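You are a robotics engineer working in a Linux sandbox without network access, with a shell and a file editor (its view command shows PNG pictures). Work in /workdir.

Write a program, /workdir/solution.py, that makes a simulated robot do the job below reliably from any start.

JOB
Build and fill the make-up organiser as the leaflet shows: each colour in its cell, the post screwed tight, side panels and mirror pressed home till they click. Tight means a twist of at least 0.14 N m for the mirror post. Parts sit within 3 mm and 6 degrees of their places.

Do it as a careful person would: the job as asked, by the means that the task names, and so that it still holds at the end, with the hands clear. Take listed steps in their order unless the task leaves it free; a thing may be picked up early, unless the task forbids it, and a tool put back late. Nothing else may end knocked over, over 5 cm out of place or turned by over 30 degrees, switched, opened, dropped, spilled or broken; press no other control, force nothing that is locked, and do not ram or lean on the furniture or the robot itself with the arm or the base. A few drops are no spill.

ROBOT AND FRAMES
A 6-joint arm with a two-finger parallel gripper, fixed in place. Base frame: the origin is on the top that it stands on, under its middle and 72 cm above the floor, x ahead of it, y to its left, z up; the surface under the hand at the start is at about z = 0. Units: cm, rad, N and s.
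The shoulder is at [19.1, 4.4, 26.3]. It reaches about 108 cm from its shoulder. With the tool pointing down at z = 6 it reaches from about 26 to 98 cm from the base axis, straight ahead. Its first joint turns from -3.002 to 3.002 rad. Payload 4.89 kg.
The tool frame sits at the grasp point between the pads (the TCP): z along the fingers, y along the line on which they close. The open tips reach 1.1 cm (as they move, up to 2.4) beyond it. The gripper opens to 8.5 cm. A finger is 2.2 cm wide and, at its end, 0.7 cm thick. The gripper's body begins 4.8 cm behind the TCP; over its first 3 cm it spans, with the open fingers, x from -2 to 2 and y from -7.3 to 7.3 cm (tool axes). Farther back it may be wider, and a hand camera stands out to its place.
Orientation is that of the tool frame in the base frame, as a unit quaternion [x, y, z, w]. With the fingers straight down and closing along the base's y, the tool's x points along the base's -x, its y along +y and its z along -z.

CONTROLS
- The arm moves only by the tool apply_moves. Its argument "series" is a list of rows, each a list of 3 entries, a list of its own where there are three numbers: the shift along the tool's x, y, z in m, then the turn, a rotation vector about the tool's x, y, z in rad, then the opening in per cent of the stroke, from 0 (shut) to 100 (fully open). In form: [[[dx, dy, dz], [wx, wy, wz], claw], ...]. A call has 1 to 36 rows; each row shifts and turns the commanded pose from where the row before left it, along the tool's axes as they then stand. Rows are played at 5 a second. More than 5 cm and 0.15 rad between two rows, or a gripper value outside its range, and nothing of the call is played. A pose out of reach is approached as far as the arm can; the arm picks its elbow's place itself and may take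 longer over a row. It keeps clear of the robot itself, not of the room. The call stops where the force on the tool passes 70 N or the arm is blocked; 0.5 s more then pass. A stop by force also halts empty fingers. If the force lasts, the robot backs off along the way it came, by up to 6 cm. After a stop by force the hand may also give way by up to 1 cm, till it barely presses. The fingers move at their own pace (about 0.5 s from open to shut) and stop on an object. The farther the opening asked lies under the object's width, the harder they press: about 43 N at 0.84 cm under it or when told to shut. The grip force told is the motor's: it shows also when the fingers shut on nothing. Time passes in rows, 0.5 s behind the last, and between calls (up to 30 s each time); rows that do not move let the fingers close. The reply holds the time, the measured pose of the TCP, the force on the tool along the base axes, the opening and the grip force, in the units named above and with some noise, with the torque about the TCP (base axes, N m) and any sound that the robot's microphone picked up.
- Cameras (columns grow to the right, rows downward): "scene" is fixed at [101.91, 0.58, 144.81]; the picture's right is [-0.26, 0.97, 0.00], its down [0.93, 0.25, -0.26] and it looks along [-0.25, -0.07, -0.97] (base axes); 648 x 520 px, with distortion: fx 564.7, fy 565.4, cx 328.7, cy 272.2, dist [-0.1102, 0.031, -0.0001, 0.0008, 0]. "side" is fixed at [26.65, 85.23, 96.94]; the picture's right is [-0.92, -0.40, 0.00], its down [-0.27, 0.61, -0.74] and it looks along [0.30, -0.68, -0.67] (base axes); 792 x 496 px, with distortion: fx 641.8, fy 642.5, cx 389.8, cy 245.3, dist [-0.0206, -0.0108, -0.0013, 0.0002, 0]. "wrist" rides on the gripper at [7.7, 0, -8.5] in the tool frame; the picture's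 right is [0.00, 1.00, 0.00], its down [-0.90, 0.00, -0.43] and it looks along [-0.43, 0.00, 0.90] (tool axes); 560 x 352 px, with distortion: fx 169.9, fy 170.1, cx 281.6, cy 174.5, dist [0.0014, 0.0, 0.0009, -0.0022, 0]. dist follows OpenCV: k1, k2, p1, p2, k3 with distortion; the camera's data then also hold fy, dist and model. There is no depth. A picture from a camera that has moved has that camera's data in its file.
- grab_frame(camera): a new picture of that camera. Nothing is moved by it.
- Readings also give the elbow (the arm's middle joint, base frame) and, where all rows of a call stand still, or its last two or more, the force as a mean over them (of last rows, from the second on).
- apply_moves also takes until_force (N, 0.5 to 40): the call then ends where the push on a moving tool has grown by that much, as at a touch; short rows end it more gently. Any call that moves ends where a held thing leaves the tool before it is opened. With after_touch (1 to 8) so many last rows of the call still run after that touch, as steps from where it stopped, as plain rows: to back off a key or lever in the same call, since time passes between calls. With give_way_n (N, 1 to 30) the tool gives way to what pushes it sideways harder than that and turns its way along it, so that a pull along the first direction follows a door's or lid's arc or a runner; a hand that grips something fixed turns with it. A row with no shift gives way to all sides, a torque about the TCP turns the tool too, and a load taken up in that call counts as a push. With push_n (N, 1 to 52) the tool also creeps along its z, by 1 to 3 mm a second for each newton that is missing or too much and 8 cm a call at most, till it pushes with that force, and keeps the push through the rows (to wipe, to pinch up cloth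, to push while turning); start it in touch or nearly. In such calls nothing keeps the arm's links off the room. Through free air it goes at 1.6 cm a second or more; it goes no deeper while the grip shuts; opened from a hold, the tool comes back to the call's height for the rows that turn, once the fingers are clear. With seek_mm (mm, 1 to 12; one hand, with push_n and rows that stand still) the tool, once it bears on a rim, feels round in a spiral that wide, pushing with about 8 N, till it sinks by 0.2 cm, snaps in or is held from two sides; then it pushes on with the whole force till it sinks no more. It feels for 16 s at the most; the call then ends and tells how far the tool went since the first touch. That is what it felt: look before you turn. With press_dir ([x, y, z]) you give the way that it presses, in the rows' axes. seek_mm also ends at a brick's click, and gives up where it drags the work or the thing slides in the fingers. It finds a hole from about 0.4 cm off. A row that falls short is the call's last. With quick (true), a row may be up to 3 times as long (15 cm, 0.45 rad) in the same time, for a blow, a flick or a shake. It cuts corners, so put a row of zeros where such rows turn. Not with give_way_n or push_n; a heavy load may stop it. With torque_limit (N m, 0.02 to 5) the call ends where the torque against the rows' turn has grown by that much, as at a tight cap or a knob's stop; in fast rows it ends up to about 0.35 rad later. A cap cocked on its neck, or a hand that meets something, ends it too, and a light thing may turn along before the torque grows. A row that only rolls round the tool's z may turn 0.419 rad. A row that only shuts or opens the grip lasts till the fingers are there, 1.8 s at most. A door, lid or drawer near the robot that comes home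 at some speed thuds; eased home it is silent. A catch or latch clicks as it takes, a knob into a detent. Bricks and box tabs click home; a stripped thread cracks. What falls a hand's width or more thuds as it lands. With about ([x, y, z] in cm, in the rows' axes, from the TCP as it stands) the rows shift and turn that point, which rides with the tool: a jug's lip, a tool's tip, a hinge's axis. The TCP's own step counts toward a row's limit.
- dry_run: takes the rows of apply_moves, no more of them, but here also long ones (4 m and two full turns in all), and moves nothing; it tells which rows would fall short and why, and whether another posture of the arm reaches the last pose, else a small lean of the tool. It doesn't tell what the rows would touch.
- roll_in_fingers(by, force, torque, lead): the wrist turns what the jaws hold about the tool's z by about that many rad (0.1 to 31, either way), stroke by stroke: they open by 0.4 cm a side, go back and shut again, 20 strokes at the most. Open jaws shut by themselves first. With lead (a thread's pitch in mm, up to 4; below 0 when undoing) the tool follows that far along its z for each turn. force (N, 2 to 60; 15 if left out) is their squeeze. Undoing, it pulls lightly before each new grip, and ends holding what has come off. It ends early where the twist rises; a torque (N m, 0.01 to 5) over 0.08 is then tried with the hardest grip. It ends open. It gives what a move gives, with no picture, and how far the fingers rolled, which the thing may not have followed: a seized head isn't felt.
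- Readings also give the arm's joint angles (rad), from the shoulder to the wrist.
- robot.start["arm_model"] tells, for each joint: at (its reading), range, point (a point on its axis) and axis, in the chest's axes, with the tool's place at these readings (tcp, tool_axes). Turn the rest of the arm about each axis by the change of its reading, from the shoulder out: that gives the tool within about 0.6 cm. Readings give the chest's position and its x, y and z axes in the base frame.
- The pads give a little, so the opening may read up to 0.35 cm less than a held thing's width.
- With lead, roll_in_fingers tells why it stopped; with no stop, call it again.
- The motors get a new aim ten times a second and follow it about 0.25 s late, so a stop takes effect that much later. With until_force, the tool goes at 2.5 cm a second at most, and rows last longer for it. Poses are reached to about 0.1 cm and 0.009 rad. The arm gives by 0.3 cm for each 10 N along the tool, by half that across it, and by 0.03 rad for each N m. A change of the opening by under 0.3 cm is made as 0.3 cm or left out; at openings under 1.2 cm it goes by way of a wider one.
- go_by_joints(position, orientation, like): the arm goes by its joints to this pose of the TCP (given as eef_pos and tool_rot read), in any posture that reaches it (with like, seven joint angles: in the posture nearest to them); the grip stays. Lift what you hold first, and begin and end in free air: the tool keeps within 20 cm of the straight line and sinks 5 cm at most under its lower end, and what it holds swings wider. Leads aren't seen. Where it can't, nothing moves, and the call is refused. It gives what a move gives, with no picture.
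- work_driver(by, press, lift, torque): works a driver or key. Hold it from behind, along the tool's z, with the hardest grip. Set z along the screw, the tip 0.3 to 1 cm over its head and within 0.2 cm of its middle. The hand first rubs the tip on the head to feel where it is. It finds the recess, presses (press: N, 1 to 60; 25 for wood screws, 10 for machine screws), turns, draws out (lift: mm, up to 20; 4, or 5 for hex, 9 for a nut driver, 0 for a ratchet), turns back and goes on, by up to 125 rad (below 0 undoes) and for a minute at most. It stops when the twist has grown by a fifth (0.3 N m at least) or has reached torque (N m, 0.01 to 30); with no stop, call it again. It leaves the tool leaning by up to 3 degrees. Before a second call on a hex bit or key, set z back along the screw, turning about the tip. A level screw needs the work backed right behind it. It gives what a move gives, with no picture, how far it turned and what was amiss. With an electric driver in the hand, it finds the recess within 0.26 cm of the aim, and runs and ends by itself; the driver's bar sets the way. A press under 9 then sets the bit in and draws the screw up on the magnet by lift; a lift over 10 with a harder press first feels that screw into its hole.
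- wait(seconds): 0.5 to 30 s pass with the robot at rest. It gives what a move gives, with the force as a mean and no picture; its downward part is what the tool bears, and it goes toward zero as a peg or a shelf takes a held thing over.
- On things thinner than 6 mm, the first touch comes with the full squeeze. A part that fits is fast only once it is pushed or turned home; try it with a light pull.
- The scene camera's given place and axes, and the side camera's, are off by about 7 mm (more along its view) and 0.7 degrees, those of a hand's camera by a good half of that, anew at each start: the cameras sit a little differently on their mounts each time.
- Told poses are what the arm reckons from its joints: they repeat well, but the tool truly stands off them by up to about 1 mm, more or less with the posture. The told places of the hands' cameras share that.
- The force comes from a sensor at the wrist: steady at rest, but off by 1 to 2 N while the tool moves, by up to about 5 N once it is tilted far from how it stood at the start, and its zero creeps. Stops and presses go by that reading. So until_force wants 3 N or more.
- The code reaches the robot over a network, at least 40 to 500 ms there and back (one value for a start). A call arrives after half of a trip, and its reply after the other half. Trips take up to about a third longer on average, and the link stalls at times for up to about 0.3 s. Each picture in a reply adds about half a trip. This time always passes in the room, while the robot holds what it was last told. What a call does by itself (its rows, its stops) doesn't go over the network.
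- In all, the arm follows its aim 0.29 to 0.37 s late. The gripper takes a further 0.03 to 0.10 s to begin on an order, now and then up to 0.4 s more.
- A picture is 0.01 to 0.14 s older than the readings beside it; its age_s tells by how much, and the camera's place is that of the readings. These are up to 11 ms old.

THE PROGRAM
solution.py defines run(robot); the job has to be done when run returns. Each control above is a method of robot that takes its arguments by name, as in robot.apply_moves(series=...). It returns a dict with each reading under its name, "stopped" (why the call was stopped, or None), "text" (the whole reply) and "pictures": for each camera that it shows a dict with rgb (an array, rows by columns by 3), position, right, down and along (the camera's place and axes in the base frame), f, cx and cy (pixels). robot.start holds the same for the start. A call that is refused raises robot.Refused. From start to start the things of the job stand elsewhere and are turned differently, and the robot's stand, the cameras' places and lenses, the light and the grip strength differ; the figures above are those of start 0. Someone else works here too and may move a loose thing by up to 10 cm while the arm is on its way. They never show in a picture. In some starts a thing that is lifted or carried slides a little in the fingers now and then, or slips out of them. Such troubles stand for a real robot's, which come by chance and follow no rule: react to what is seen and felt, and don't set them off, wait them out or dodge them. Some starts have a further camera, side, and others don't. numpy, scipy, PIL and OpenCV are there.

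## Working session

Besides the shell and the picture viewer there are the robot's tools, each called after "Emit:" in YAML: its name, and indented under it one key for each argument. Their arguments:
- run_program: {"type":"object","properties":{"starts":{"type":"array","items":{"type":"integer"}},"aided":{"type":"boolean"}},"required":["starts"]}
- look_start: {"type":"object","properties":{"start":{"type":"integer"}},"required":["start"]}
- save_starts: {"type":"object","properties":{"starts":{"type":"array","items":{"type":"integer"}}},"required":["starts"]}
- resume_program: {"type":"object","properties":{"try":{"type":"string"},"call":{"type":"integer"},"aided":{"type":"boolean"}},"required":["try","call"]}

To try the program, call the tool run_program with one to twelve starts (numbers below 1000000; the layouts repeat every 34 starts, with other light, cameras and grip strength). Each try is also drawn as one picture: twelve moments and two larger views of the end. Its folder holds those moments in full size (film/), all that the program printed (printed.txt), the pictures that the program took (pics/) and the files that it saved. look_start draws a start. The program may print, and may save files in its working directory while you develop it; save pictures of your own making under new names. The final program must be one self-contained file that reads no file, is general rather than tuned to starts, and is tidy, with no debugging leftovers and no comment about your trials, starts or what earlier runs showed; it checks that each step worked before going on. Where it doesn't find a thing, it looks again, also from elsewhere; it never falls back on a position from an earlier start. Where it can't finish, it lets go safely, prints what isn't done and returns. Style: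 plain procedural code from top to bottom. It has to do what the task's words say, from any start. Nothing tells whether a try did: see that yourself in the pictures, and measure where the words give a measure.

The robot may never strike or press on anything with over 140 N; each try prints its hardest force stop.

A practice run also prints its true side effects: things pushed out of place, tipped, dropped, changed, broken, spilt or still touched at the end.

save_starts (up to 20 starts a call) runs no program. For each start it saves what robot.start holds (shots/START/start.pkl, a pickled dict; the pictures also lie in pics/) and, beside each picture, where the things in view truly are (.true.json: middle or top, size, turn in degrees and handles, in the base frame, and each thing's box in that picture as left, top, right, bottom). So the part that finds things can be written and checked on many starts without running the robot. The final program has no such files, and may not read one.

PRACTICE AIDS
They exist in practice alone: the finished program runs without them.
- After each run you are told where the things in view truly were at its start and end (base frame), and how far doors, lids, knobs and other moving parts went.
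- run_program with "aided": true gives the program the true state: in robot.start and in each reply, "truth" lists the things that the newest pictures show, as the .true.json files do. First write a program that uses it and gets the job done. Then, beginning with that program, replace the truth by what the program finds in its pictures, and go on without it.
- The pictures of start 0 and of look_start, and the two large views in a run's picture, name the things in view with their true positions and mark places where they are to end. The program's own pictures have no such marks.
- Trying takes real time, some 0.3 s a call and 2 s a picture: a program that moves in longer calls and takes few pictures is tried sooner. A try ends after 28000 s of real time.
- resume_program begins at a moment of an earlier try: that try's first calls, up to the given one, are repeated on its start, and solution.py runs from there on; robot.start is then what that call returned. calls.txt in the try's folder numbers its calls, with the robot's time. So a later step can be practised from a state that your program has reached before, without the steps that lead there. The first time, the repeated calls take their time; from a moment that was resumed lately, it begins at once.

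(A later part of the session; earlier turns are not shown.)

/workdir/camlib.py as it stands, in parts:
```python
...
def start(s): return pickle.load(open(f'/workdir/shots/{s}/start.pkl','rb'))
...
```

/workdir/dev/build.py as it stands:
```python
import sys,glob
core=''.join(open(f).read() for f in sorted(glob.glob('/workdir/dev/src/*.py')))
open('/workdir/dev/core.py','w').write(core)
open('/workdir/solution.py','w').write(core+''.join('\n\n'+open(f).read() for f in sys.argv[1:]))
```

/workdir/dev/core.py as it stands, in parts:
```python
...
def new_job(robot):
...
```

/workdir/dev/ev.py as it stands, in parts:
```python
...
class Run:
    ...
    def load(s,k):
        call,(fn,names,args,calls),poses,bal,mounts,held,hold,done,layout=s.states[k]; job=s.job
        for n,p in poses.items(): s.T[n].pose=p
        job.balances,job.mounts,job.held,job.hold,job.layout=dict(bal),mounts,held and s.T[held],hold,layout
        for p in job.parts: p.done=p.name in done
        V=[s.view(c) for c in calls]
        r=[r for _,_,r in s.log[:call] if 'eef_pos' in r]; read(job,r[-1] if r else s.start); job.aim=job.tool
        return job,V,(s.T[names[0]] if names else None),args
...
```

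```bash
cd /workdir/dev; sed -n '/ 5[0-9]  /,/ 10[0-9]  /p' ../runs/024_start122/trace.txt | awk '$1>45 && $1<112' | cut -c1-130; cat > m4.py <<'E'
from ev import *
import os
E={}
for d in sorted(glob.glob('/workdir/runs/024_*')+glob.glob('/workdir/runs/019_*')):
    S=pickle.load(open(d+'/states.pkl','rb')); job=new_job(Record(start=start(0))); P=S[-1][2]
    for p in job.parts:
        if p.fastening in (None,'slide'):
            q=inv(P['base'])@P[p.name]; E.setdefault(p.name if 'bottle' not in p.name else 'bottle',[]).append((q-p.home)[:2,3])
for k,v in E.items():
    v=np.array(v); print(k,len(v),'mean',v.mean(0).round(2),'sd',v.std(0).round(2),'top',np.sort(norm(v,axis=1))[-5:].round(2))
E
python m4.py
```

```text
  55   129  base True [ 0.01  0.03 -0.01]
  55   129  find long divider 0.47 [0. 0.] [-8.08 -1.85  1.4 ]  5s
  55   129 == long divider done
  55   129  plan 0.37 final 15 15 [1.69 0.   1.43] 0s
  59   141  find left short divider 0.52 [0.03 0.  ] [-38.43   0.33   0.89]  4s
  59   141  plan 0.35 final 15 15 [1.69 0.   1.43] 0s
  61   151  feel 6 short 0.10 miss [0.01 0.   0.11] F [ 0.9 -0.7  0.1] 
  62   153  took True 0.4 25.6
  67   163  base True [ 0.02 -0.04 -0.  ]
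  72   172  feel 8 short 1.60 miss [0.06 0.09 0.18] F [ 0.2 -1.3  4. ] 
  80   180  base True [ 0.02  0.02 -0.  ]
  80   180  find left short divider 0.41 [1.65 0.17] [-9.95 -2.56  3.01] up 0.99 6s
  80   180 !! check it does not sit in its place
  85   194  base True [-0.03  0.01  0.01]
  85   194  find left short divider 0.45 [0.19 0.  ] [-9.97 -2.37  3.  ] up 0.99 5s
  85   194  plan 0.05 final 9 0 [1.9 0.  1.4] 0s
  89   205  base True [ 0.03 -0.01  0.  ]
  89   205  find left short divider 0.35 [0.07 0.  ] [-9.96 -2.31  3.  ] up 0.99 5s
  89   205  plan 0.03 final 9 0 [1.9 0.  1.4] 0s
  91   217  feel 6 short 0.10 miss [-0.08 -0.06  0.09] F [-0.7  0.2  0.7] 
  92   218  took True 0.4 24.8
  96   224  base True [-0.02  0.01 -0.01]
  98   231  feel 8 short 0.17 miss [ 0.   -0.02  0.17] F [-1.2  0.2  1.4] 
 106   240  base True [ 0.01 -0.04  0.01]
long divider 11 mean [ 0.02 -0.01] sd [0.03 0.03] top [0.05 0.05 0.05 0.06 0.08]
left short divider 11 mean [-0.01 -0.04] sd [0.05 0.05] top [0.07 0.07 0.1  0.14 0.14]
right short divider 11 mean [ 0.01 -0.  ] sd [0.03 0.04] top [0.06 0.06 0.07 0.07 0.08]
top panel 11 mean [-0.01 -0.01] sd [0.05 0.04] top [0.07 0.07 0.07 0.09 0.11]
drawer 11 mean [-0.01 -0.01] sd [0.08 0.1 ] top [0.12 0.16 0.18 0.18 0.2 ]
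bottle 66 mean [-0.04 -0.01] sd [0.09 0.09] top [0.2  0.23 0.24 0.29 0.31]
brush cup 11 mean [-0.1  -0.01] sd [0.05 0.04] top [0.11 0.13 0.16 0.17 0.17]
ring dish 11 mean [-0.02  0.04] sd [0.06 0.06] top [0.1  0.11 0.13 0.13 0.16]
```

```bash
cd /workdir/dev; python build.py; wc -l ../solution.py; ls /workdir /workdir/dev; diff -r src src_v21 && echo same
```

```text
1798 ../solution.py
/workdir:
camlib.py
dev
dump.py
dump2.py
pics
runs
shots
solution.py
start0

/workdir/dev:
build.py
c1.py
cal_scene.pkl
col1.py
col2.py
col3.py
core.py
d1.py
d2.py
d3.py
d4.py
d5.py
d6.py
d7.py
d8.py
d9.py
data.py
dbg.py
drops.py
e1.py
e2.py
e3.py
e4.py
e5.py
e6.py
ed1.py
ed2.py
ed3.py
ed4.py
ed5.py
ed6.py
ed7.py
ed8.py
ed9.py
ev.py
explore1.py
explore2.py
explore3.py
fake.py
falls.pkl
geo1.py
geo2.py
geo3.py
geo4.py
geo5.py
geo6.py
geohead.py
h1.py
h2.py
h3.py
h4.py
kin.out
kin.py
lab.py
labels
lf.py
log.pkl
log.py
look1.py
m1.py
m2.py
m3.py
m4.py
mc.pkl
mc0.py
mc1.py
mc2.py
mcb.pkl
mech1.py
mech2.py
n1.py
n2.py
n3.py
only.py
p1.py
p2.py
p3.py
p4.py
p5.py
p6.py
p7.py
probe.txt
probe2.py
q1.py
q10.py
q11.py
q12.py
q13.py
q2.py
q3.py
q4.py
q5.py
q6.py
q7.py
q8.py
q9.py
rebuild.py
replay.py
s1.py
s2.out
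s2.py
s3.py
s4.out
s4.py
s5.py
s6.py
search_cases.pkl
search_res.pkl
shapefit.py
sheet.py
showlog.py
solution_v20.py
src
src_v1
src_v16
src_v17
src_v18
src_v19
src_v20
src_v21
sub.py
surv1.py
t.py
t1.py
t10.py
t2.py
t3.py
t4.py
t5.py
t6.py
t7.py
t8.py
t9.py
trace.py
vis.py
w1.py
w2.py
w3.py
w4.py
same
```

```bash
cd /workdir; sed -n 1,620p solution.py
```

```text
"""Builds and fills the make-up organiser.

Lengths are in cm and angles in rad. A pose is a 4 x 4 matrix; unless said otherwise it is given in
the robot's frame. The organiser's own frame lies under the middle of its base, with x along the
base from the tray to the cup's ring and y towards the back.
"""
from types import SimpleNamespace as Record

import cv2
import numpy as np
from numpy.linalg import inv, norm
from scipy.spatial.transform import Rotation

X, Y, Z = np.eye(3)
QUARTER = np.pi / 2


class Setback(Exception):
    """A step has gone wrong in a way that may be put right."""


# ---------------------------------------------------------------------------------------------
# Poses and solids

def frame(place=(0, 0, 0), turn=(0, 0, 0)):
    """The pose (or stack of poses) with this place and rotation vector."""
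    place, turn = np.broadcast_arrays(np.array(place, float), np.array(turn, float))
    pose = np.zeros(place.shape[:-1] + (4, 4))
    pose[..., :3, :3] = Rotation.from_rotvec(turn.reshape(-1, 3)).as_matrix().reshape(turn.shape + (3,))
    pose[..., :3, 3] = place
    pose[..., 3, 3] = 1
    return pose


def spin(angles):
    """Turns about z."""
    return frame(turn=np.multiply.outer(angles, Z))


def raised(pose, height):
    return frame(np.multiply.outer(height, Z)) @ pose


def twist(pose):
    """Place and rotation vector of a pose, as six numbers."""
    return np.concatenate([pose[..., :3, 3], Rotation.from_matrix(pose[..., :3, :3]).as_rotvec()], -1)


def apply(pose, points):
    return np.asarray(points, float) @ np.swapaxes(pose[..., :3, :3], -1, -2) + pose[..., None, :3, 3]


def place_of(pose, point=(0, 0, 0)):
    return pose[..., :3, :3] @ np.array(point, float) + pose[..., :3, 3]


def unit(vectors):
    return vectors / (norm(vectors, axis=-1, keepdims=True) + 1e-12)


def box(middle, size, paint=None, turn=(0, 0, 0), sharp=True):
    """A block of this paint. Without paint it is a hole, open towards its z, in the shapes listed before it."""
    return Record(pose=frame(middle, turn), half=np.array(size, float) / 2, round=False, paint=paint, sharp=sharp)


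def rod(middle, width, length, paint=None, turn=(0, 0, 0), sharp=True):
    shape = box(middle, (width, width, length), paint, turn, sharp)
    shape.round = True
    return shape


def shape_distance(shape, points):
    """How far points lie outside one shape; negative within it."""
    local = (points - shape.pose[:3, 3]) @ shape.pose[:3, :3]
    over = np.abs(local) - shape.half
    if shape.round:
        over[..., 0] = np.hypot(local[..., 0], local[..., 1]) - shape.half[0]
        over[..., 1] = -np.inf
    if not shape.paint:
        over[..., 2] = -local[..., 2] - shape.half[2]
    return norm(np.maximum(over, 0), axis=-1) + np.minimum(over.max(-1), 0)


def distance(shapes, points):
    """How far points lie outside the solid that the shapes make up."""
    gap = np.full(points.shape[:-1], np.inf)
    for shape in shapes:
        own = shape_distance(shape, points)
        gap = np.minimum(gap, own) if shape.paint else np.maximum(gap, -own)
    return gap


def first_hit(shapes, eye, rays):
    """The distance at which each ray from the eye meets the solid."""
    near, far = [], []
    for shape in shapes:
        start = (eye - shape.pose[:3, 3]) @ shape.pose[:3, :3]
        way = rays @ shape.pose[:3, :3] + 1e-12
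        one, other = (-shape.half - start) / way, (shape.half - start) / way
        low, high = np.minimum(one, other), np.maximum(one, other)
        if shape.round:
            flat = way[:, 0] ** 2 + way[:, 1] ** 2
            middle = -(way[:, :2] @ start[:2]) / flat
            square = middle ** 2 - (start[:2] @ start[:2] - shape.half[0] ** 2) / flat
            root = np.sign(square) * np.sqrt(np.abs(square))
            low[:, :2], high[:, :2] = (middle - root)[:, None], (middle + root)[:, None]
        near.append(low.max(1))
        far.append(high.min(1))
    trials = np.array([a if shape.paint else b for shape, a, b in zip(shapes, near, far)]) + 1e-3
    filled = np.zeros(trials.shape, bool)
    for shape, a, b in zip(shapes, near, far):
        filled[(trials > a) & (trials < b)] = bool(shape.paint)
    return np.where(filled & (trials > 0), trials, np.inf).min(0)


def spread(half, step):
    count = max(2, round(2 * half / step))
    return ((np.arange(count) + 0.5) / count * 2 - 1) * half


def circle(radius, step):
    angles = spread(np.pi, min(step / radius, 0.4))
    return np.stack([np.cos(angles), np.sin(angles), 0 * angles], 1)


def creases(shapes, step):
    """Points on the solid's outer edges, with the edges' directions."""
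    points, ways = [], []
    for shape in shapes:
        half = shape.half
        if shape.round:
            out = circle(half[0], step)
            edges = [(out * half[0] + end * half[2] * Z, out, Z) for end in (-1, 1)]
        else:
            edges = [(np.outer(spread(half @ along, step), along) + half * (a * one + b * other), one, other)
                     for along, one, other in ((X, Y, Z), (Y, Z, X), (Z, X, Y)) for a in (-1, 1) for b in (-1, 1)]
        for edge, one, other in edges:
            filled = sum(distance(shapes, apply(shape.pose, edge + 0.02 * (a * one + b * other))) < 0
                         for a in (-1, 1) for b in (-1, 1))
            outer = (filled == 1) & shape.sharp
            points.append(apply(shape.pose, edge)[outer])
            ways.append((np.cross(one, other) + 0 * edge)[outer] @ shape.pose[:3, :3].T)
    return np.concatenate(points), np.concatenate(ways)


def outlines(shapes, eye, step):
    """Points on the lines along which the eye grazes the solid's rods, with the lines' directions."""
    points, ways = [np.zeros((0, 3))], [np.zeros((0, 3))]
    for shape in shapes:
        x, y, _ = (eye - shape.pose[:3, 3]) @ shape.pose[:3, :3]
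        if shape.round and shape.paint and shape.sharp and np.hypot(x, y) > 1.2 * shape.half[0]:
            for side in (-1, 1):
                angle = np.arctan2(y, x) + side * np.arccos(shape.half[0] / np.hypot(x, y))
                out = np.array([np.cos(angle), np.sin(angle), 0])
                line = np.outer(spread(shape.half[2], step), Z) + out * shape.half[0]
                inner, outer = (distance(shapes, apply(shape.pose, line + k * out)) for k in (-0.02, 0.02))
                line = apply(shape.pose, line + 0.005 * out)[(inner < 0) & (outer > 0)]
                points.append(line)
                ways.append(0 * line + shape.pose[:3, 2])
    return np.concatenate(points), np.concatenate(ways)


def skin(shapes, step):
    """Points on the solid's faces, with their outward normals and their paints."""
    points, normals, paints = [], [], []
    for shape in shapes:
        half = shape.half
        faces = []
        for out, one, other in ((Z, X, Y),) if shape.round else ((Z, X, Y), (X, Y, Z), (Y, Z, X)):
            face = np.array([a * one + b * other
                             for a in spread(half @ one, step) for b in spread(half @ other, step)])
            faces += [(face + end * half * out, 0 * face + end * out) for end in (-1, 1)]
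        if shape.round:
            out = circle(half[0], step)
            faces += [(out * half[0] + z * Z, out) for z in spread(half[2], step)]
            faces += [(out * (half[0] - 0.15) + end * half[2] * Z, 0 * out + end * Z) for end in (-1, 1)]
        for face, out in faces:
            face, out = apply(shape.pose, face), out @ shape.pose[:3, :3].T * (1 if shape.paint else -1)
            bare = (distance(shapes, face - 0.01 * out) < 0) & (distance(shapes, face + 0.01 * out) > 0)
            points.append(face[bare])
            normals.append(out[bare])
    points, normals = np.concatenate(points), np.concatenate(normals)
    paints = np.empty(len(points), object)
    for shape in shapes:
        paints[shape_distance(shape, points - 0.01 * normals) < 0] = shape.paint
    return points, normals, paints


# ---------------------------------------------------------------------------------------------
# The kit. A part's frame lies under the middle of its foot, with z up and x along its length.

FLOOR = 1.4                                  # top of the base plate
TRAY = np.array([-8.1, -1.9, FLOOR])         # middle of the tray's floor
STAND = np.array([3.4, -2.6, FLOOR])         # middle of the floor between the side panels
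PANEL_FOOT = 0.6                             # bottom of the side panels' slots
ROOF = PANEL_FOOT + 4.8                      # the side panels' shoulders
RING = np.array([11.5, -2.6, FLOOR])
STUD = np.array([-8.1, 4.6, FLOOR])
BOARD = 0.86                                 # thickness of the boards that the kit is laid out on
ROWS = (('red', 'pink', 'orange'), ('blue', 'teal', 'yellow'))      # back row, front row
ACROSS = QUARTER * X                         # turns a rod to lie along y


def holder(seat, size, slot):
    """A slotted block on a board, in which a flat part stands ready."""
    middle, turn = np.split(twist(raised(seat, 0.55)), 2)
    return [box(middle, (*size, 1.1), 'board', turn), box(middle, (*np.add(slot, 0.2), 1.1), None, turn, False)]


BASE_SHAPES = [
    box((0, 0, 0.7), (29.6, 13.4, 1.4), 'wood'),
    box(TRAY + 1.1 * Z, (12.4, 8.6, 2.2), 'wood'), box(TRAY + 1.1 * Z, (11, 7.2, 2.2)),
    box(TRAY + 1.1 * Z, (11.7, 0.5, 2.2)),
    *[box(TRAY + (x, 0, 1.1), (0.5, 7.9, 2.2)) for x in (-1.9, 1.9)],
    *[box(STAND + (x, 0, -0.4), (0.7, 5.9, 0.8)) for x in (-3.2, 3.2)],
    box(STAND + (0, 3.06, 0.575), (5.1, 0.5, 1.15), 'wood'),
    rod(RING + 0.3 * Z, 5.8, 0.6, 'wood'), rod(RING + 0.3 * Z, 5.1, 0.6),
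    rod(STUD + 0.575 * Z, 0.6, 1.15, 'brass'),
    box((7, 4.15, 1.85), (13.2, 3.5, 0.9), 'purple', sharp=False)]
LONG_SEAT, SHORT_SEATS = frame((0, 10.5, BOARD)), frame([(8.5, 3, BOARD), (-8.5, 3, BOARD)], QUARTER * Z)
SIDE_SEATS = frame([(-9.04, 0, BOARD), (-4.03, 0, BOARD)], QUARTER * Z)
POST_SEAT, MIRROR_SEAT = frame([(-8.55, 10, BOARD), (5, 9.95, BOARD)])
LEFT_BOARD_SHAPES = [
    box((0, 0, BOARD / 2), (23.9, 27.9, BOARD), 'board'),
    *holder(LONG_SEAT, (13.1, 1.83), (11.7, 0.5)),
    *holder(SHORT_SEATS[0], (9.27, 1.83), (7.9, 0.5)), *holder(SHORT_SEATS[1], (9.27, 1.83), (7.9, 0.5))]
RIGHT_BOARD_SHAPES = [
    box((0, 0, BOARD / 2), (23.9, 27.9, BOARD), 'board'),
    *holder(SIDE_SEATS[0], (7.25, 2.05), (5.9, 0.7)), *holder(SIDE_SEATS[1], (7.25, 2.05), (5.9, 0.7)),
    *[box((x, -9.6, BOARD + 0.38), (0.75, 3.6, 0.76), 'board') for x in (-8.36, -3.75)]]
LEAFLET_SHAPES = [box((0, 27.4, 13.2), (48, 3, 33), 'white', -0.53 * X), box((0, 38, 9), (48, 20, 18), 'white')]
ROBOT_STAND_SHAPES = [box((0, -5.8, 5.5), (30.5, 34.4, 11), 'white'), rod((6, 0, 12), 10, 24, 'white'),
                      rod((-9.5, -17.5, 50), 7, 100, 'white')]
UNSEEN_SHAPES = [box((0, 0, 3.5), (130, 50, 7), 'wood'), *[box((x, 0, 6), (48, 50, 12), 'wood') for x in (-41, 41)]]
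LONG_SHAPES = [box((0, 0, 1.5), (11.6, 0.4, 3), 'white'), *[box((x, 0, 2.225), (0.6, 0.4, 1.55)) for x in (-1.9, 1.9)]]
SHORT_SHAPES = [box((0, 0, 1.5), (7.8, 0.4, 3), 'sage'), box((0, 0, 0.775), (0.55, 0.4, 1.55), turn=np.pi * X)]
SIDE_SHAPES = [box((0, 0, 2.4), (5.8, 0.6, 4.8), 'wood'), box((0, 0, 5.3), (2.4, 0.6, 1), 'wood')]
TOP_SHAPES = [box((0, 0, 0.4), (8.8, 5.8, 0.8), 'wood'), *[box((x, 0, 0.4), (0.75, 2.55, 0.8)) for x in (-3.2, 3.2)],
              rod((0, 0, 1.1), 4.8, 0.6, 'wood'), rod((0, 0, 1.1), 4.25, 0.6)]
DRAWER_SHAPES = [box((0, 0, 1.84), (5.52, 5.52, 3.68), 'sage'), box((0, 0, 2), (5.05, 5.05, 3.4)),
                 rod((0, -3.1, 2), 0.6, 0.8, 'brass', ACROSS), rod((0, -4.03, 2), 1.45, 1.06, 'brass', ACROSS)]
CUP_SHAPES = [rod((0, 0, 3.6), 4.8, 7.2, 'white'), rod((0, 0, 3.8), 4.1, 6.8)]
DISH_SHAPES = [rod((0, 0, 0.95), 4, 1.9, 'rose'), rod((0, 0, 1.15), 3.25, 1.5), rod((0, 0, 1.5), 0.6, 2.2, 'rose')]
POST_SHAPES = [rod((0, 0, 0.675), 2.15, 1.35, 'brass'), rod((0, 0, 4.5), 1.15, 6.4, 'brass'),
               rod((0, 0, 8.6), 2.4, 1.8, 'brass'), rod((0, 0, 10.1), 0.55, 1.2, 'brass')]
MIRROR_SHAPES = [rod((0, 0, 1), 1.6, 2, 'brass'), rod((0, 0, 6.55), 9.1, 1, 'brass', ACROSS),
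                 *[rod((0, y, 6.55), 8.27, 0.04, 'glass', ACROSS) for y in (-0.48, 0.48)]]


def bottle_shapes(colour):
    return [rod((0, 0, 1.58), 3, 3.16, colour), rod((0, 0, 3.25), 2.3, 0.4, colour, sharp=False),
            rod((0, 0, 5.18), 1.48, 3.5, 'white')]


def new_thing(name, shapes, turns=1, rests=(np.eye(4),), heights=(0, 0), pose=None, **more):
    """Something to be seen and kept clear of; its pose is None till it is found.

    It looks the same in so many turns about its z. rests are the tilts in which it may be found,
    heights the range in which its lowest point may lie.
    """
    coarse = 1 if max(shape.half.max() for shape in shapes) < 15 else 8
    points, normals, paints = skin(shapes, 0.6 * coarse)
    edges = creases(shapes, 0.25 * coarse)
    low, high = edges[0].min(0), edges[0].max(0)
    return Record(name=name, shapes=shapes, edges=edges, points=points, normals=normals, paints=paints,
                  middle=(low + high) / 2, half=(high - low) / 2, pose=pose, merit=0.0,
                  rests=rests, heights=heights,
                  radius=norm(edges[0] - (low + high) / 2, axis=1).max() + 0.1,
                  turns=spin(np.arange(turns) * 2 * np.pi / turns), **more)


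# ---------------------------------------------------------------------------------------------
# The arm

STROKE = 8.5
MOST_ELBOW, MOST_WRIST = 2.75, 2.4           # bent farther, the arm meets itself
LEAST_WRIST = 0.3                            # any straighter, the wrist locks
DOWN = frame(turn=np.pi * Y)


def read(job, reply):
    job.reply = reply
    job.tool = frame(reply['eef_pos'], Rotation.from_quat(reply['tool_rot']).as_rotvec())
    job.joints = np.array(reply['joint angles'])[job.arm.used]
    job.width = reply['grip_width']
    job.clicked = job.clicked or 'snap' in str(reply.get('heard'))


def arm_model(start):
    model = start['arm_model']
    used = norm(model['axis'], axis=1) > 0.5
    chest = frame(start['chest position'])
    chest[:3, :3] = np.transpose(start['chest axes'])
    tool = frame(model['tcp'], Rotation.from_matrix(np.transpose(model['tool_axes'])).as_rotvec())
    limits = np.array(model['range'])[used].T
    limits[1, 2], limits[:, 4] = MOST_ELBOW, (LEAST_WRIST, MOST_WRIST)
    return Record(used=used, at=np.array(model['at'])[used], limits=limits,
                  points=apply(chest, model['point'])[used], tool=chest @ tool,
                  axes=unit(np.array(model['axis'])[used] @ chest[:3, :3].T))


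def posture(arm, joints):
    """The tool's pose and each joint's point and axis, for a stack of joint angles."""
    link, points, axes = np.eye(4), [], []
    for k, (point, axis) in enumerate(zip(arm.points, arm.axes)):
        link = link @ frame(point, np.outer(joints[:, k] - arm.at[k], axis)) @ frame(-point)
        points.append(place_of(link, point))
        axes.append(link[:, :3, :3] @ axis)
< truncated lines 309-343 >
...[1:])
        finger += list(np.linspace((x, half + 0.75, tip - 4.45, 1), (x, 1.3, -7.7, 1.3), 4)[1:])
    body = [(x, y, -8.1, 2) for x in (-1.5, 1.5) for y in (-2, 0, 2)] + [(0, 0, z, 4.2) for z in (-12, -15.5, -19)]
    return np.vstack([finger, np.array(finger) * (1, -1, 1, 1), body, (4.5, 0, -12, 2.5), (8.2, 0, -10, 3)])


def arm_balls(arm, joints):
    """The wrist, forearm and upper arm as balls in the robot's frame, for a stack of joint angles."""
    tools, points, axes = posture(arm, joints)
    upper = points[:, 2] + 14 * axes[:, 2]
    links = ((place_of(tools, -24.2 * Z), points[:, 4], 5.8, 3), (points[:, 4], points[:, 3] + 2 * axes[:, 3], 6, 3),
             (points[:, 3], points[:, 2], 5, 8), (upper, points[:, 1], 7, 7))
    return np.concatenate([np.insert(np.linspace(one, other, count, axis=1), 3, radius, axis=2)
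                           for one, other, radius, count in links], 1)


def placed(balls, tools):
    centres = apply(tools, balls[:, :3])
    return np.concatenate([centres, 0 * centres[..., :1] + balls[:, 3:]], -1)


def follow(job, poses, **options):
    """Plays the poses as rows. Returns whether they ended early, at the touch that was asked for."""
    for first in range(0, len(poses), 36):
        some = np.array(poses[first:first + 36])
        steps = twist(inv(np.concatenate([job.aim[None], some[:-1]])) @ some)
        rows = [[(step[:3] / 100).tolist(), step[3:].tolist(), 100 * job.opening / STROKE] for step in steps]
        read(job, job.robot.apply_moves(series=rows, **options))
        trouble = job.reply['stopped'] or ('out of reach' in job.reply['text'] and 'out of reach')
        job.aim = job.tool if trouble else some[-1]
        if job.held and job.width < max(job.grip.width / 2, job.grip.width - 0.8):
            job.held.pose, job.held = job.tool @ job.hold, None
            raise Setback('it slipped out of the fingers')
        if trouble and 'as much as was asked' in trouble:
            return True
        if trouble:
            raise Setback(trouble)
    return False


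def line(start, goal, step):
    """Poses along the straight way to the goal, at most step apart."""
    move = twist(inv(start) @ goal)
    count = int(max(norm(move[:3]) / step, norm(move[3:]) / 0.14)) + 1
    moves = np.outer(np.arange(1, count + 1) / count, move)
    return start @ frame(moves[:, :3], moves[:, 3:])


def move(job, goal, step=3.0):
    """Goes straight to the goal, and makes up for an aim that has drifted."""
    follow(job, [*line(job.aim, goal, step), goal])
    miss = twist(inv(goal) @ job.tool)
    if norm(miss[:3]) > 0.15 or norm(miss[3:]) > 0.015:
        job.aim = job.tool
        follow(job, line(job.aim, goal, step))


def force(job):
    return np.array(job.reply['contact_force'])


def feel(job, goal, limit, step=0.3):
    """Goes straight towards the goal till it meets this force and stays in touch. Returns how far short it is."""
    way, job.unloaded = unit((goal - job.aim)[:3, 3]), force(job)
    while follow(job, [job.aim, *line(job.aim, goal, step)], until_force=limit):
        job.aim = frame(((job.tool - goal)[:3, 3] @ way) * way) @ goal
        for _ in range(5):
            if (job.unloaded - force(job)) @ way > 0.4 * limit or (goal - job.aim)[:3, 3] @ way < 0.05:
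                return (goal - job.tool)[:3, 3] @ way
            follow(job, [frame(0.15 * way) @ job.aim] * 2)
    return (goal - job.tool)[:3, 3] @ way


def set_fingers(job, opening):
    job.opening = float(np.clip(opening, 0, STROKE))
    follow(job, [job.aim])


# ---------------------------------------------------------------------------------------------
# Pictures, and fitting a thing's edges to them

def new_view(job, camera, picture):
    """A picture with its camera's pose, and the distance at which the robot blocks each pixel."""
    told = frame(picture['position'])
    told[:3, :3] = Rotation.from_matrix(np.transpose([picture[k] for k in ('right', 'down', 'along')])).as_matrix()
    view = Record(camera=camera, told=told, pose=told @ job.mounts[camera], lens=np.array(picture['dist'], float),
                  focal=np.array([picture['f'], picture['fy']]), centre=np.array([picture['cx'], picture['cy']]),
                  soft=cv2.GaussianBlur(picture['rgb'].astype(np.float32), (0, 0), 0.6), edges={})
    view.tints = np.log(view.soft + 8) @ np.array([[1, 0, 1 / 3], [-1, -1, 1 / 3], [0, 1, 1 / 3]], np.float32)
    view.glare = np.clip((cv2.dilate(view.soft.max(2), None) - 225) / 25, 0, 1)
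    height, width = view.soft.shape[:2]
    pixels = np.mgrid[1:width + 1:3, 1:height + 1:3].T.astype(float)
    flat = cv2.undistortPoints(((pixels - view.centre) / view.focal).reshape(-1, 1, 2), np.eye(3), view.lens)
    rays = unit(np.insert(flat[:, 0], 2, 1, axis=1)) @ view.pose[:3, :3].T
    balls = placed(hand_balls(job.width), job.tool)
    balls = balls[:-5] if camera == 'wrist' else np.vstack([balls, arm_balls(job.arm, job.joints[None])[0]])
    blocked = np.full(len(rays), 1e3, np.float32)
    for way, radius in zip(balls[:, :3] - view.pose[:3, 3], balls[:, 3]):
        along = rays @ way
        hits = (along > 0) & (way @ way - along ** 2 < (radius + 0.01 * along) ** 2)
        blocked[hits] = np.minimum(blocked[hits], along[hits] - radius / 2)
    view.blocked = blocked.reshape(pixels.shape[:2]).repeat(3, 0).repeat(3, 1)
    return view


def look(job, camera='wrist'):
    return new_view(job, camera, job.robot.grab_frame(camera=camera)['pictures'][camera])


def project(view, points):
    local = (points - view.pose[:3, 3]) @ view.pose[:3, :3]
    depth = np.maximum(local[..., 2], 0.1)
    x, y = local[..., 0] / depth, local[..., 1] / depth
    k1, k2, p1, p2, k3 = view.lens
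    square = np.minimum(x * x + y * y, 6)
    radial = 1 + square * (k1 + square * (k2 + square * k3))
    return np.stack([x * radial + 2 * p1 * x * y + p2 * (square + 2 * x * x),
                     y * radial + 2 * p2 * x * y + p1 * (square + 2 * y * y)], -1) * view.focal + view.centre


def pixels_per_cm(view, point):
    return view.focal[0] / norm(point - view.pose[:3, 3])


def at_pixels(image, pixels):
    column, row = np.moveaxis(np.clip(pixels + 0.5, 0, np.array(image.shape[1::-1]) - 1).astype(int), -1, 0)
    return image[row, column]


def in_sight(view, points, solids):
    """Which points lie in the picture, hidden neither by the robot nor by a (thing, pose) of solids."""
    eye = view.pose[:3, 3]
    pixels = project(view, points)
    far, rays = norm(points - eye, axis=-1), unit(points - eye)
    seen = ((pixels > 4) & (pixels < np.array(view.soft.shape[1::-1]) - 5)).all(-1)
    seen &= far < at_pixels(view.blocked, pixels)
    for thing, pose in solids:
        near = seen & (norm(np.cross(rays, place_of(pose, thing.middle) - eye), axis=1) < thing.radius)
        if near.any():
            seen[near] = first_hit(thing.shapes, place_of(inv(pose), eye), rays[near] @ pose[:3, :3]) > far[near] - 0.2
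    return seen


def seen_edges(view, thing, pose, others):
    """The thing's edge points that the view shows: in its own frame, as pixels, and their normals there."""
    grazed = outlines(thing.shapes, place_of(inv(pose), view.pose[:3, 3]), 0.25)
    points, ways = (np.concatenate(pair) for pair in zip(thing.edges, grazed))
    pixels = project(view, apply(pose, points))
    along = project(view, apply(pose, points + 0.1 * ways)) - pixels
    seen = in_sight(view, apply(pose, points), [(thing, pose)] + others) & (norm(along, axis=1) > 0.08)
    return points[seen], pixels[seen], unit(along[seen]) @ [[0, 1], [-1, 0]]


def find_steps(view, pixels, normals, reach):
    """How far along each normal the colour changes most, and how clear that step is (0 to 1)."""
    shifts = np.arange(-reach - 1, reach + 1.01, 0.5)
    probes = pixels[:, None] + shifts[:, None] * normals[:, None]
    beside = (normals @ [[0, -1], [1, 0]])[:, None]
    colours = sum(cv2.remap(view.soft, (probes + k * beside).astype(np.float32), None, cv2.INTER_CUBIC,
                            borderMode=cv2.BORDER_REPLICATE) for k in (-1, 0, 1)) / 3
    slopes = norm(colours[:, 2:] - colours[:, :-2], axis=2)
    peaks = (slopes[:, 1:-1] >= slopes[:, :-2]) & (slopes[:, 1:-1] > slopes[:, 2:])
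    best = (peaks * slopes[:, 1:-1] * np.exp(-0.85 * (shifts[2:-2] / reach) ** 2)).argmax(1)
    each = np.arange(len(pixels))
    before, top, after = (slopes[each, best + k] for k in (0, 1, 2))
    offsets = shifts[best + 2] + 0.25 * np.clip((before - after) / np.minimum(before - 2 * top + after, -1e-6), -2, 2)
    contrast = top / (colours[each, best + 2].mean(1) + 30)
    return offsets, np.clip((contrast - 0.04) / 0.12, 0, 1) * peaks[each, best]


def fit(views, thing, pose, slack, reaches, others=(), pivot=None, mount=None):
    """Moves the pose till the thing's edges lie on those in the views.

    slack says how far it may be off along and about the pivot's axes (its own, if none is given),
    reaches how far edges are looked for in each round. A camera's mount, if given, is corrected
    along with it. Returns the pose and the share of the edges in sight that were matched.
    """
    first = pivot = pose if pivot is None else pivot
    offset, share = inv(pivot) @ pose, 0.0
    stiffness = 1 / np.concatenate([slack, [1, 1, 1, 0.05, 0.05, 0.05]]) ** 2
    for reach in reaches:
        found = []
        for view in views:
            points, pixels, normals = seen_edges(view, thing, pose, list(others))
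            if len(points):
                world = apply(pose, points)
                scale = pixels_per_cm(view, world.mean(0))
                span = int(np.clip(reach * scale + 0.5, 2, 12))
                offsets, weights = find_steps(view, pixels, normals, span)
                pulls = np.stack([((project(view, world + 0.01 * axis) - pixels) * normals).sum(1) / 0.01
                                  for axis in (X, Y, Z)], 1)
                own, seen = pulls @ pivot[:3, :3], -pulls @ view.pose[:3, :3] * (mount is not None)
                slopes = np.hstack([own, np.cross(apply(offset, points), own),
                                    seen, np.cross(apply(inv(view.pose), world), seen)])
                found.append((slopes, offsets, weights, 0 * weights + span / 4,
                              0.6 + 0.03 * scale + 0.4 * at_pixels(view.glare, pixels)))
        if not found:
            return pose, 0.0
        slopes, offsets, weights, scatter, leeway = (np.concatenate(column) for column in zip(*found))
        drift = np.concatenate([twist(inv(first) @ pivot), np.zeros(6)])
        step = np.zeros(12)
        for tolerance in np.outer([2, 1.4, 1, 1, 1], scatter):
            trust = weights / (1 + ((offsets - slopes @ step) / tolerance) ** 2) ** 2
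            step = np.linalg.solve(slopes.T @ (slopes * trust[:, None]) + np.diag(stiffness),
                                   slopes.T @ (offsets * trust) - stiffness * drift)
        pivot = pivot @ frame(step[:3], step[3:6])
        pose = pivot @ offset
        facing = unit(slopes[:, :3] @ pivot[:3, :3].T)[:, :2]
        matched = facing.T @ (facing * (weights * (np.abs(offsets - slopes @ step) < leeway))[:, None])
        share = np.sqrt(max(np.linalg.det(matched), 0) / np.linalg.det(facing.T @ facing + 3 * np.eye(2)))
        if mount is not None:
            mount[:] = mount @ frame(step[6:9], step[9:])
            for view in views:
                view.pose = view.told @ mount
    return pose, share


# ---------------------------------------------------------------------------------------------
# Searching for a thing by its colours and edges

# A tint is log(red / green), log(blue / green) and the mean log brightness, less those of the base's wood.
# Each paint has a tint in light and one in shade, a scatter about them, and a range of brightness.
PAINTS = dict(
    wood=((0, 0), (0.13, -0.28), 0.04, -1.1, 0.4), board=((0.055, 0.015), (0.13, -0.12), 0.045, -1.1, 0.2),
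    white=((-0.14, 0.3), (-0.02, 0.15), 0.07, -1, 1), sage=((-0.36, 0.18), (-0.13, 0.08), 0.07, -1.4, 0.3),
    purple=((0.08, 0.42), (0.13, 0.36), 0.09, -1.1, -0.2), rose=((0.05, 0.27), (0.26, 0.15), 0.06, -1.3, 0.4),
    brass=((0.07, -0.28), (0.28, -0.85), 0.1, -1.5, -0.2), red=((0.55, 0.2), (1.15, 0.3), 0.16, -1.6, -0.3),
    pink=((0.22, 0.42), (0.38, 0.32), 0.1, -0.8, 0.4), orange=((0.38, -0.22), (0.5, -0.75), 0.13, -1.2, 0),
    blue=((-0.1, 0.5), (-0.55, 0.95), 0.15, -1.4, 0), teal=((-0.55, 0.22), (-1.3, 0.25), 0.12, -1.3, 0),
    yellow=((0.02, -0.42), (0.06, -1.15), 0.13, -0.9, 0.3), glass=None)
FOUND, SURE, CERTAIN = 0.17, 0.3, 0.55       # merits of a fit: worth a closer look, good to act on, beyond doubt
LEVEL = (1, 1, 0.002, 0.001, 0.001, 0.1)      # the slack of a thing that only slides and turns on the level
WAYS = unit(np.vstack([spin(np.arange(8) * np.pi / 8)[:, :3, 0], spin(np.arange(8) * np.pi / 4)[:, :3, 0] + Z, Z]))


def likeness(job, view, pixels, paint):
    """How much the pixels look like the paint (0 to 1)."""
    if paint == 'glass':
        return 1 - likeness(job, view, pixels, 'brass')
    wood, doubt = job.balances[view.camera]
    light, shade, scatter, darkest, brightest = (np.array(value) for value in PAINTS[paint])
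    tints = at_pixels(view.tints, pixels) - wood
    hue, way = tints[..., :2] - light, shade - light
    hue -= np.clip(hue @ way / (way @ way), 0, 1)[..., None] * way
    excess = tints[..., 2] - np.clip(tints[..., 2], darkest, brightest)
    scatter = scatter + doubt + 0.1 * at_pixels(view.glare, pixels)
    return 1 / (1 + ((hue ** 2).sum(-1) / scatter ** 2 + (excess / 0.2) ** 2) ** 2)


def seen_skin(view, thing, pose, others):
    """The points of the thing's skin that the view shows, in its own frame, and their paints."""
    points, normals = apply(pose, thing.points), thing.normals @ pose[:3, :3].T
    seen = (unit(view.pose[:3, 3] - points) * normals).sum(1) > 0.25
    seen[seen] = in_sight(view, points[seen], [(thing, pose)] + others)
    return thing.points[seen], thing.paints[seen]


def balance(job, views):
    """Takes the base's wood as the measure of a camera's colours."""
    base, tints = job.base, []
    for view in views:
        points, paints = seen_skin(view, base, base.pose, standing(job, base))
        pixels = project(view, apply(base.pose, points[paints == 'wood']))
        tints.append(at_pixels(view.tints, pixels[at_pixels(view.glare, pixels) < 0.9]))
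    tints = np.concatenate(tints)
    job.balances[views[0].camera] = np.median(tints[tints[:, 2] > np.quantile(tints[:, 2], 0.25)], axis=0), 0


def thinned(points, most):
    return points[np.linspace(0, len(points) - 1, min(most, len(points))).astype(int)]


def agreement(job, views, skins, poses, most=200):
    """The share of the skin in each view that shows its paint, for a pose or a stack of them."""
    logs = weights = 0
    for paint in set(np.concatenate([paints for _, paints in skins])):
        total = count = 0
        for view, (points, paints) in zip(views, skins):
```

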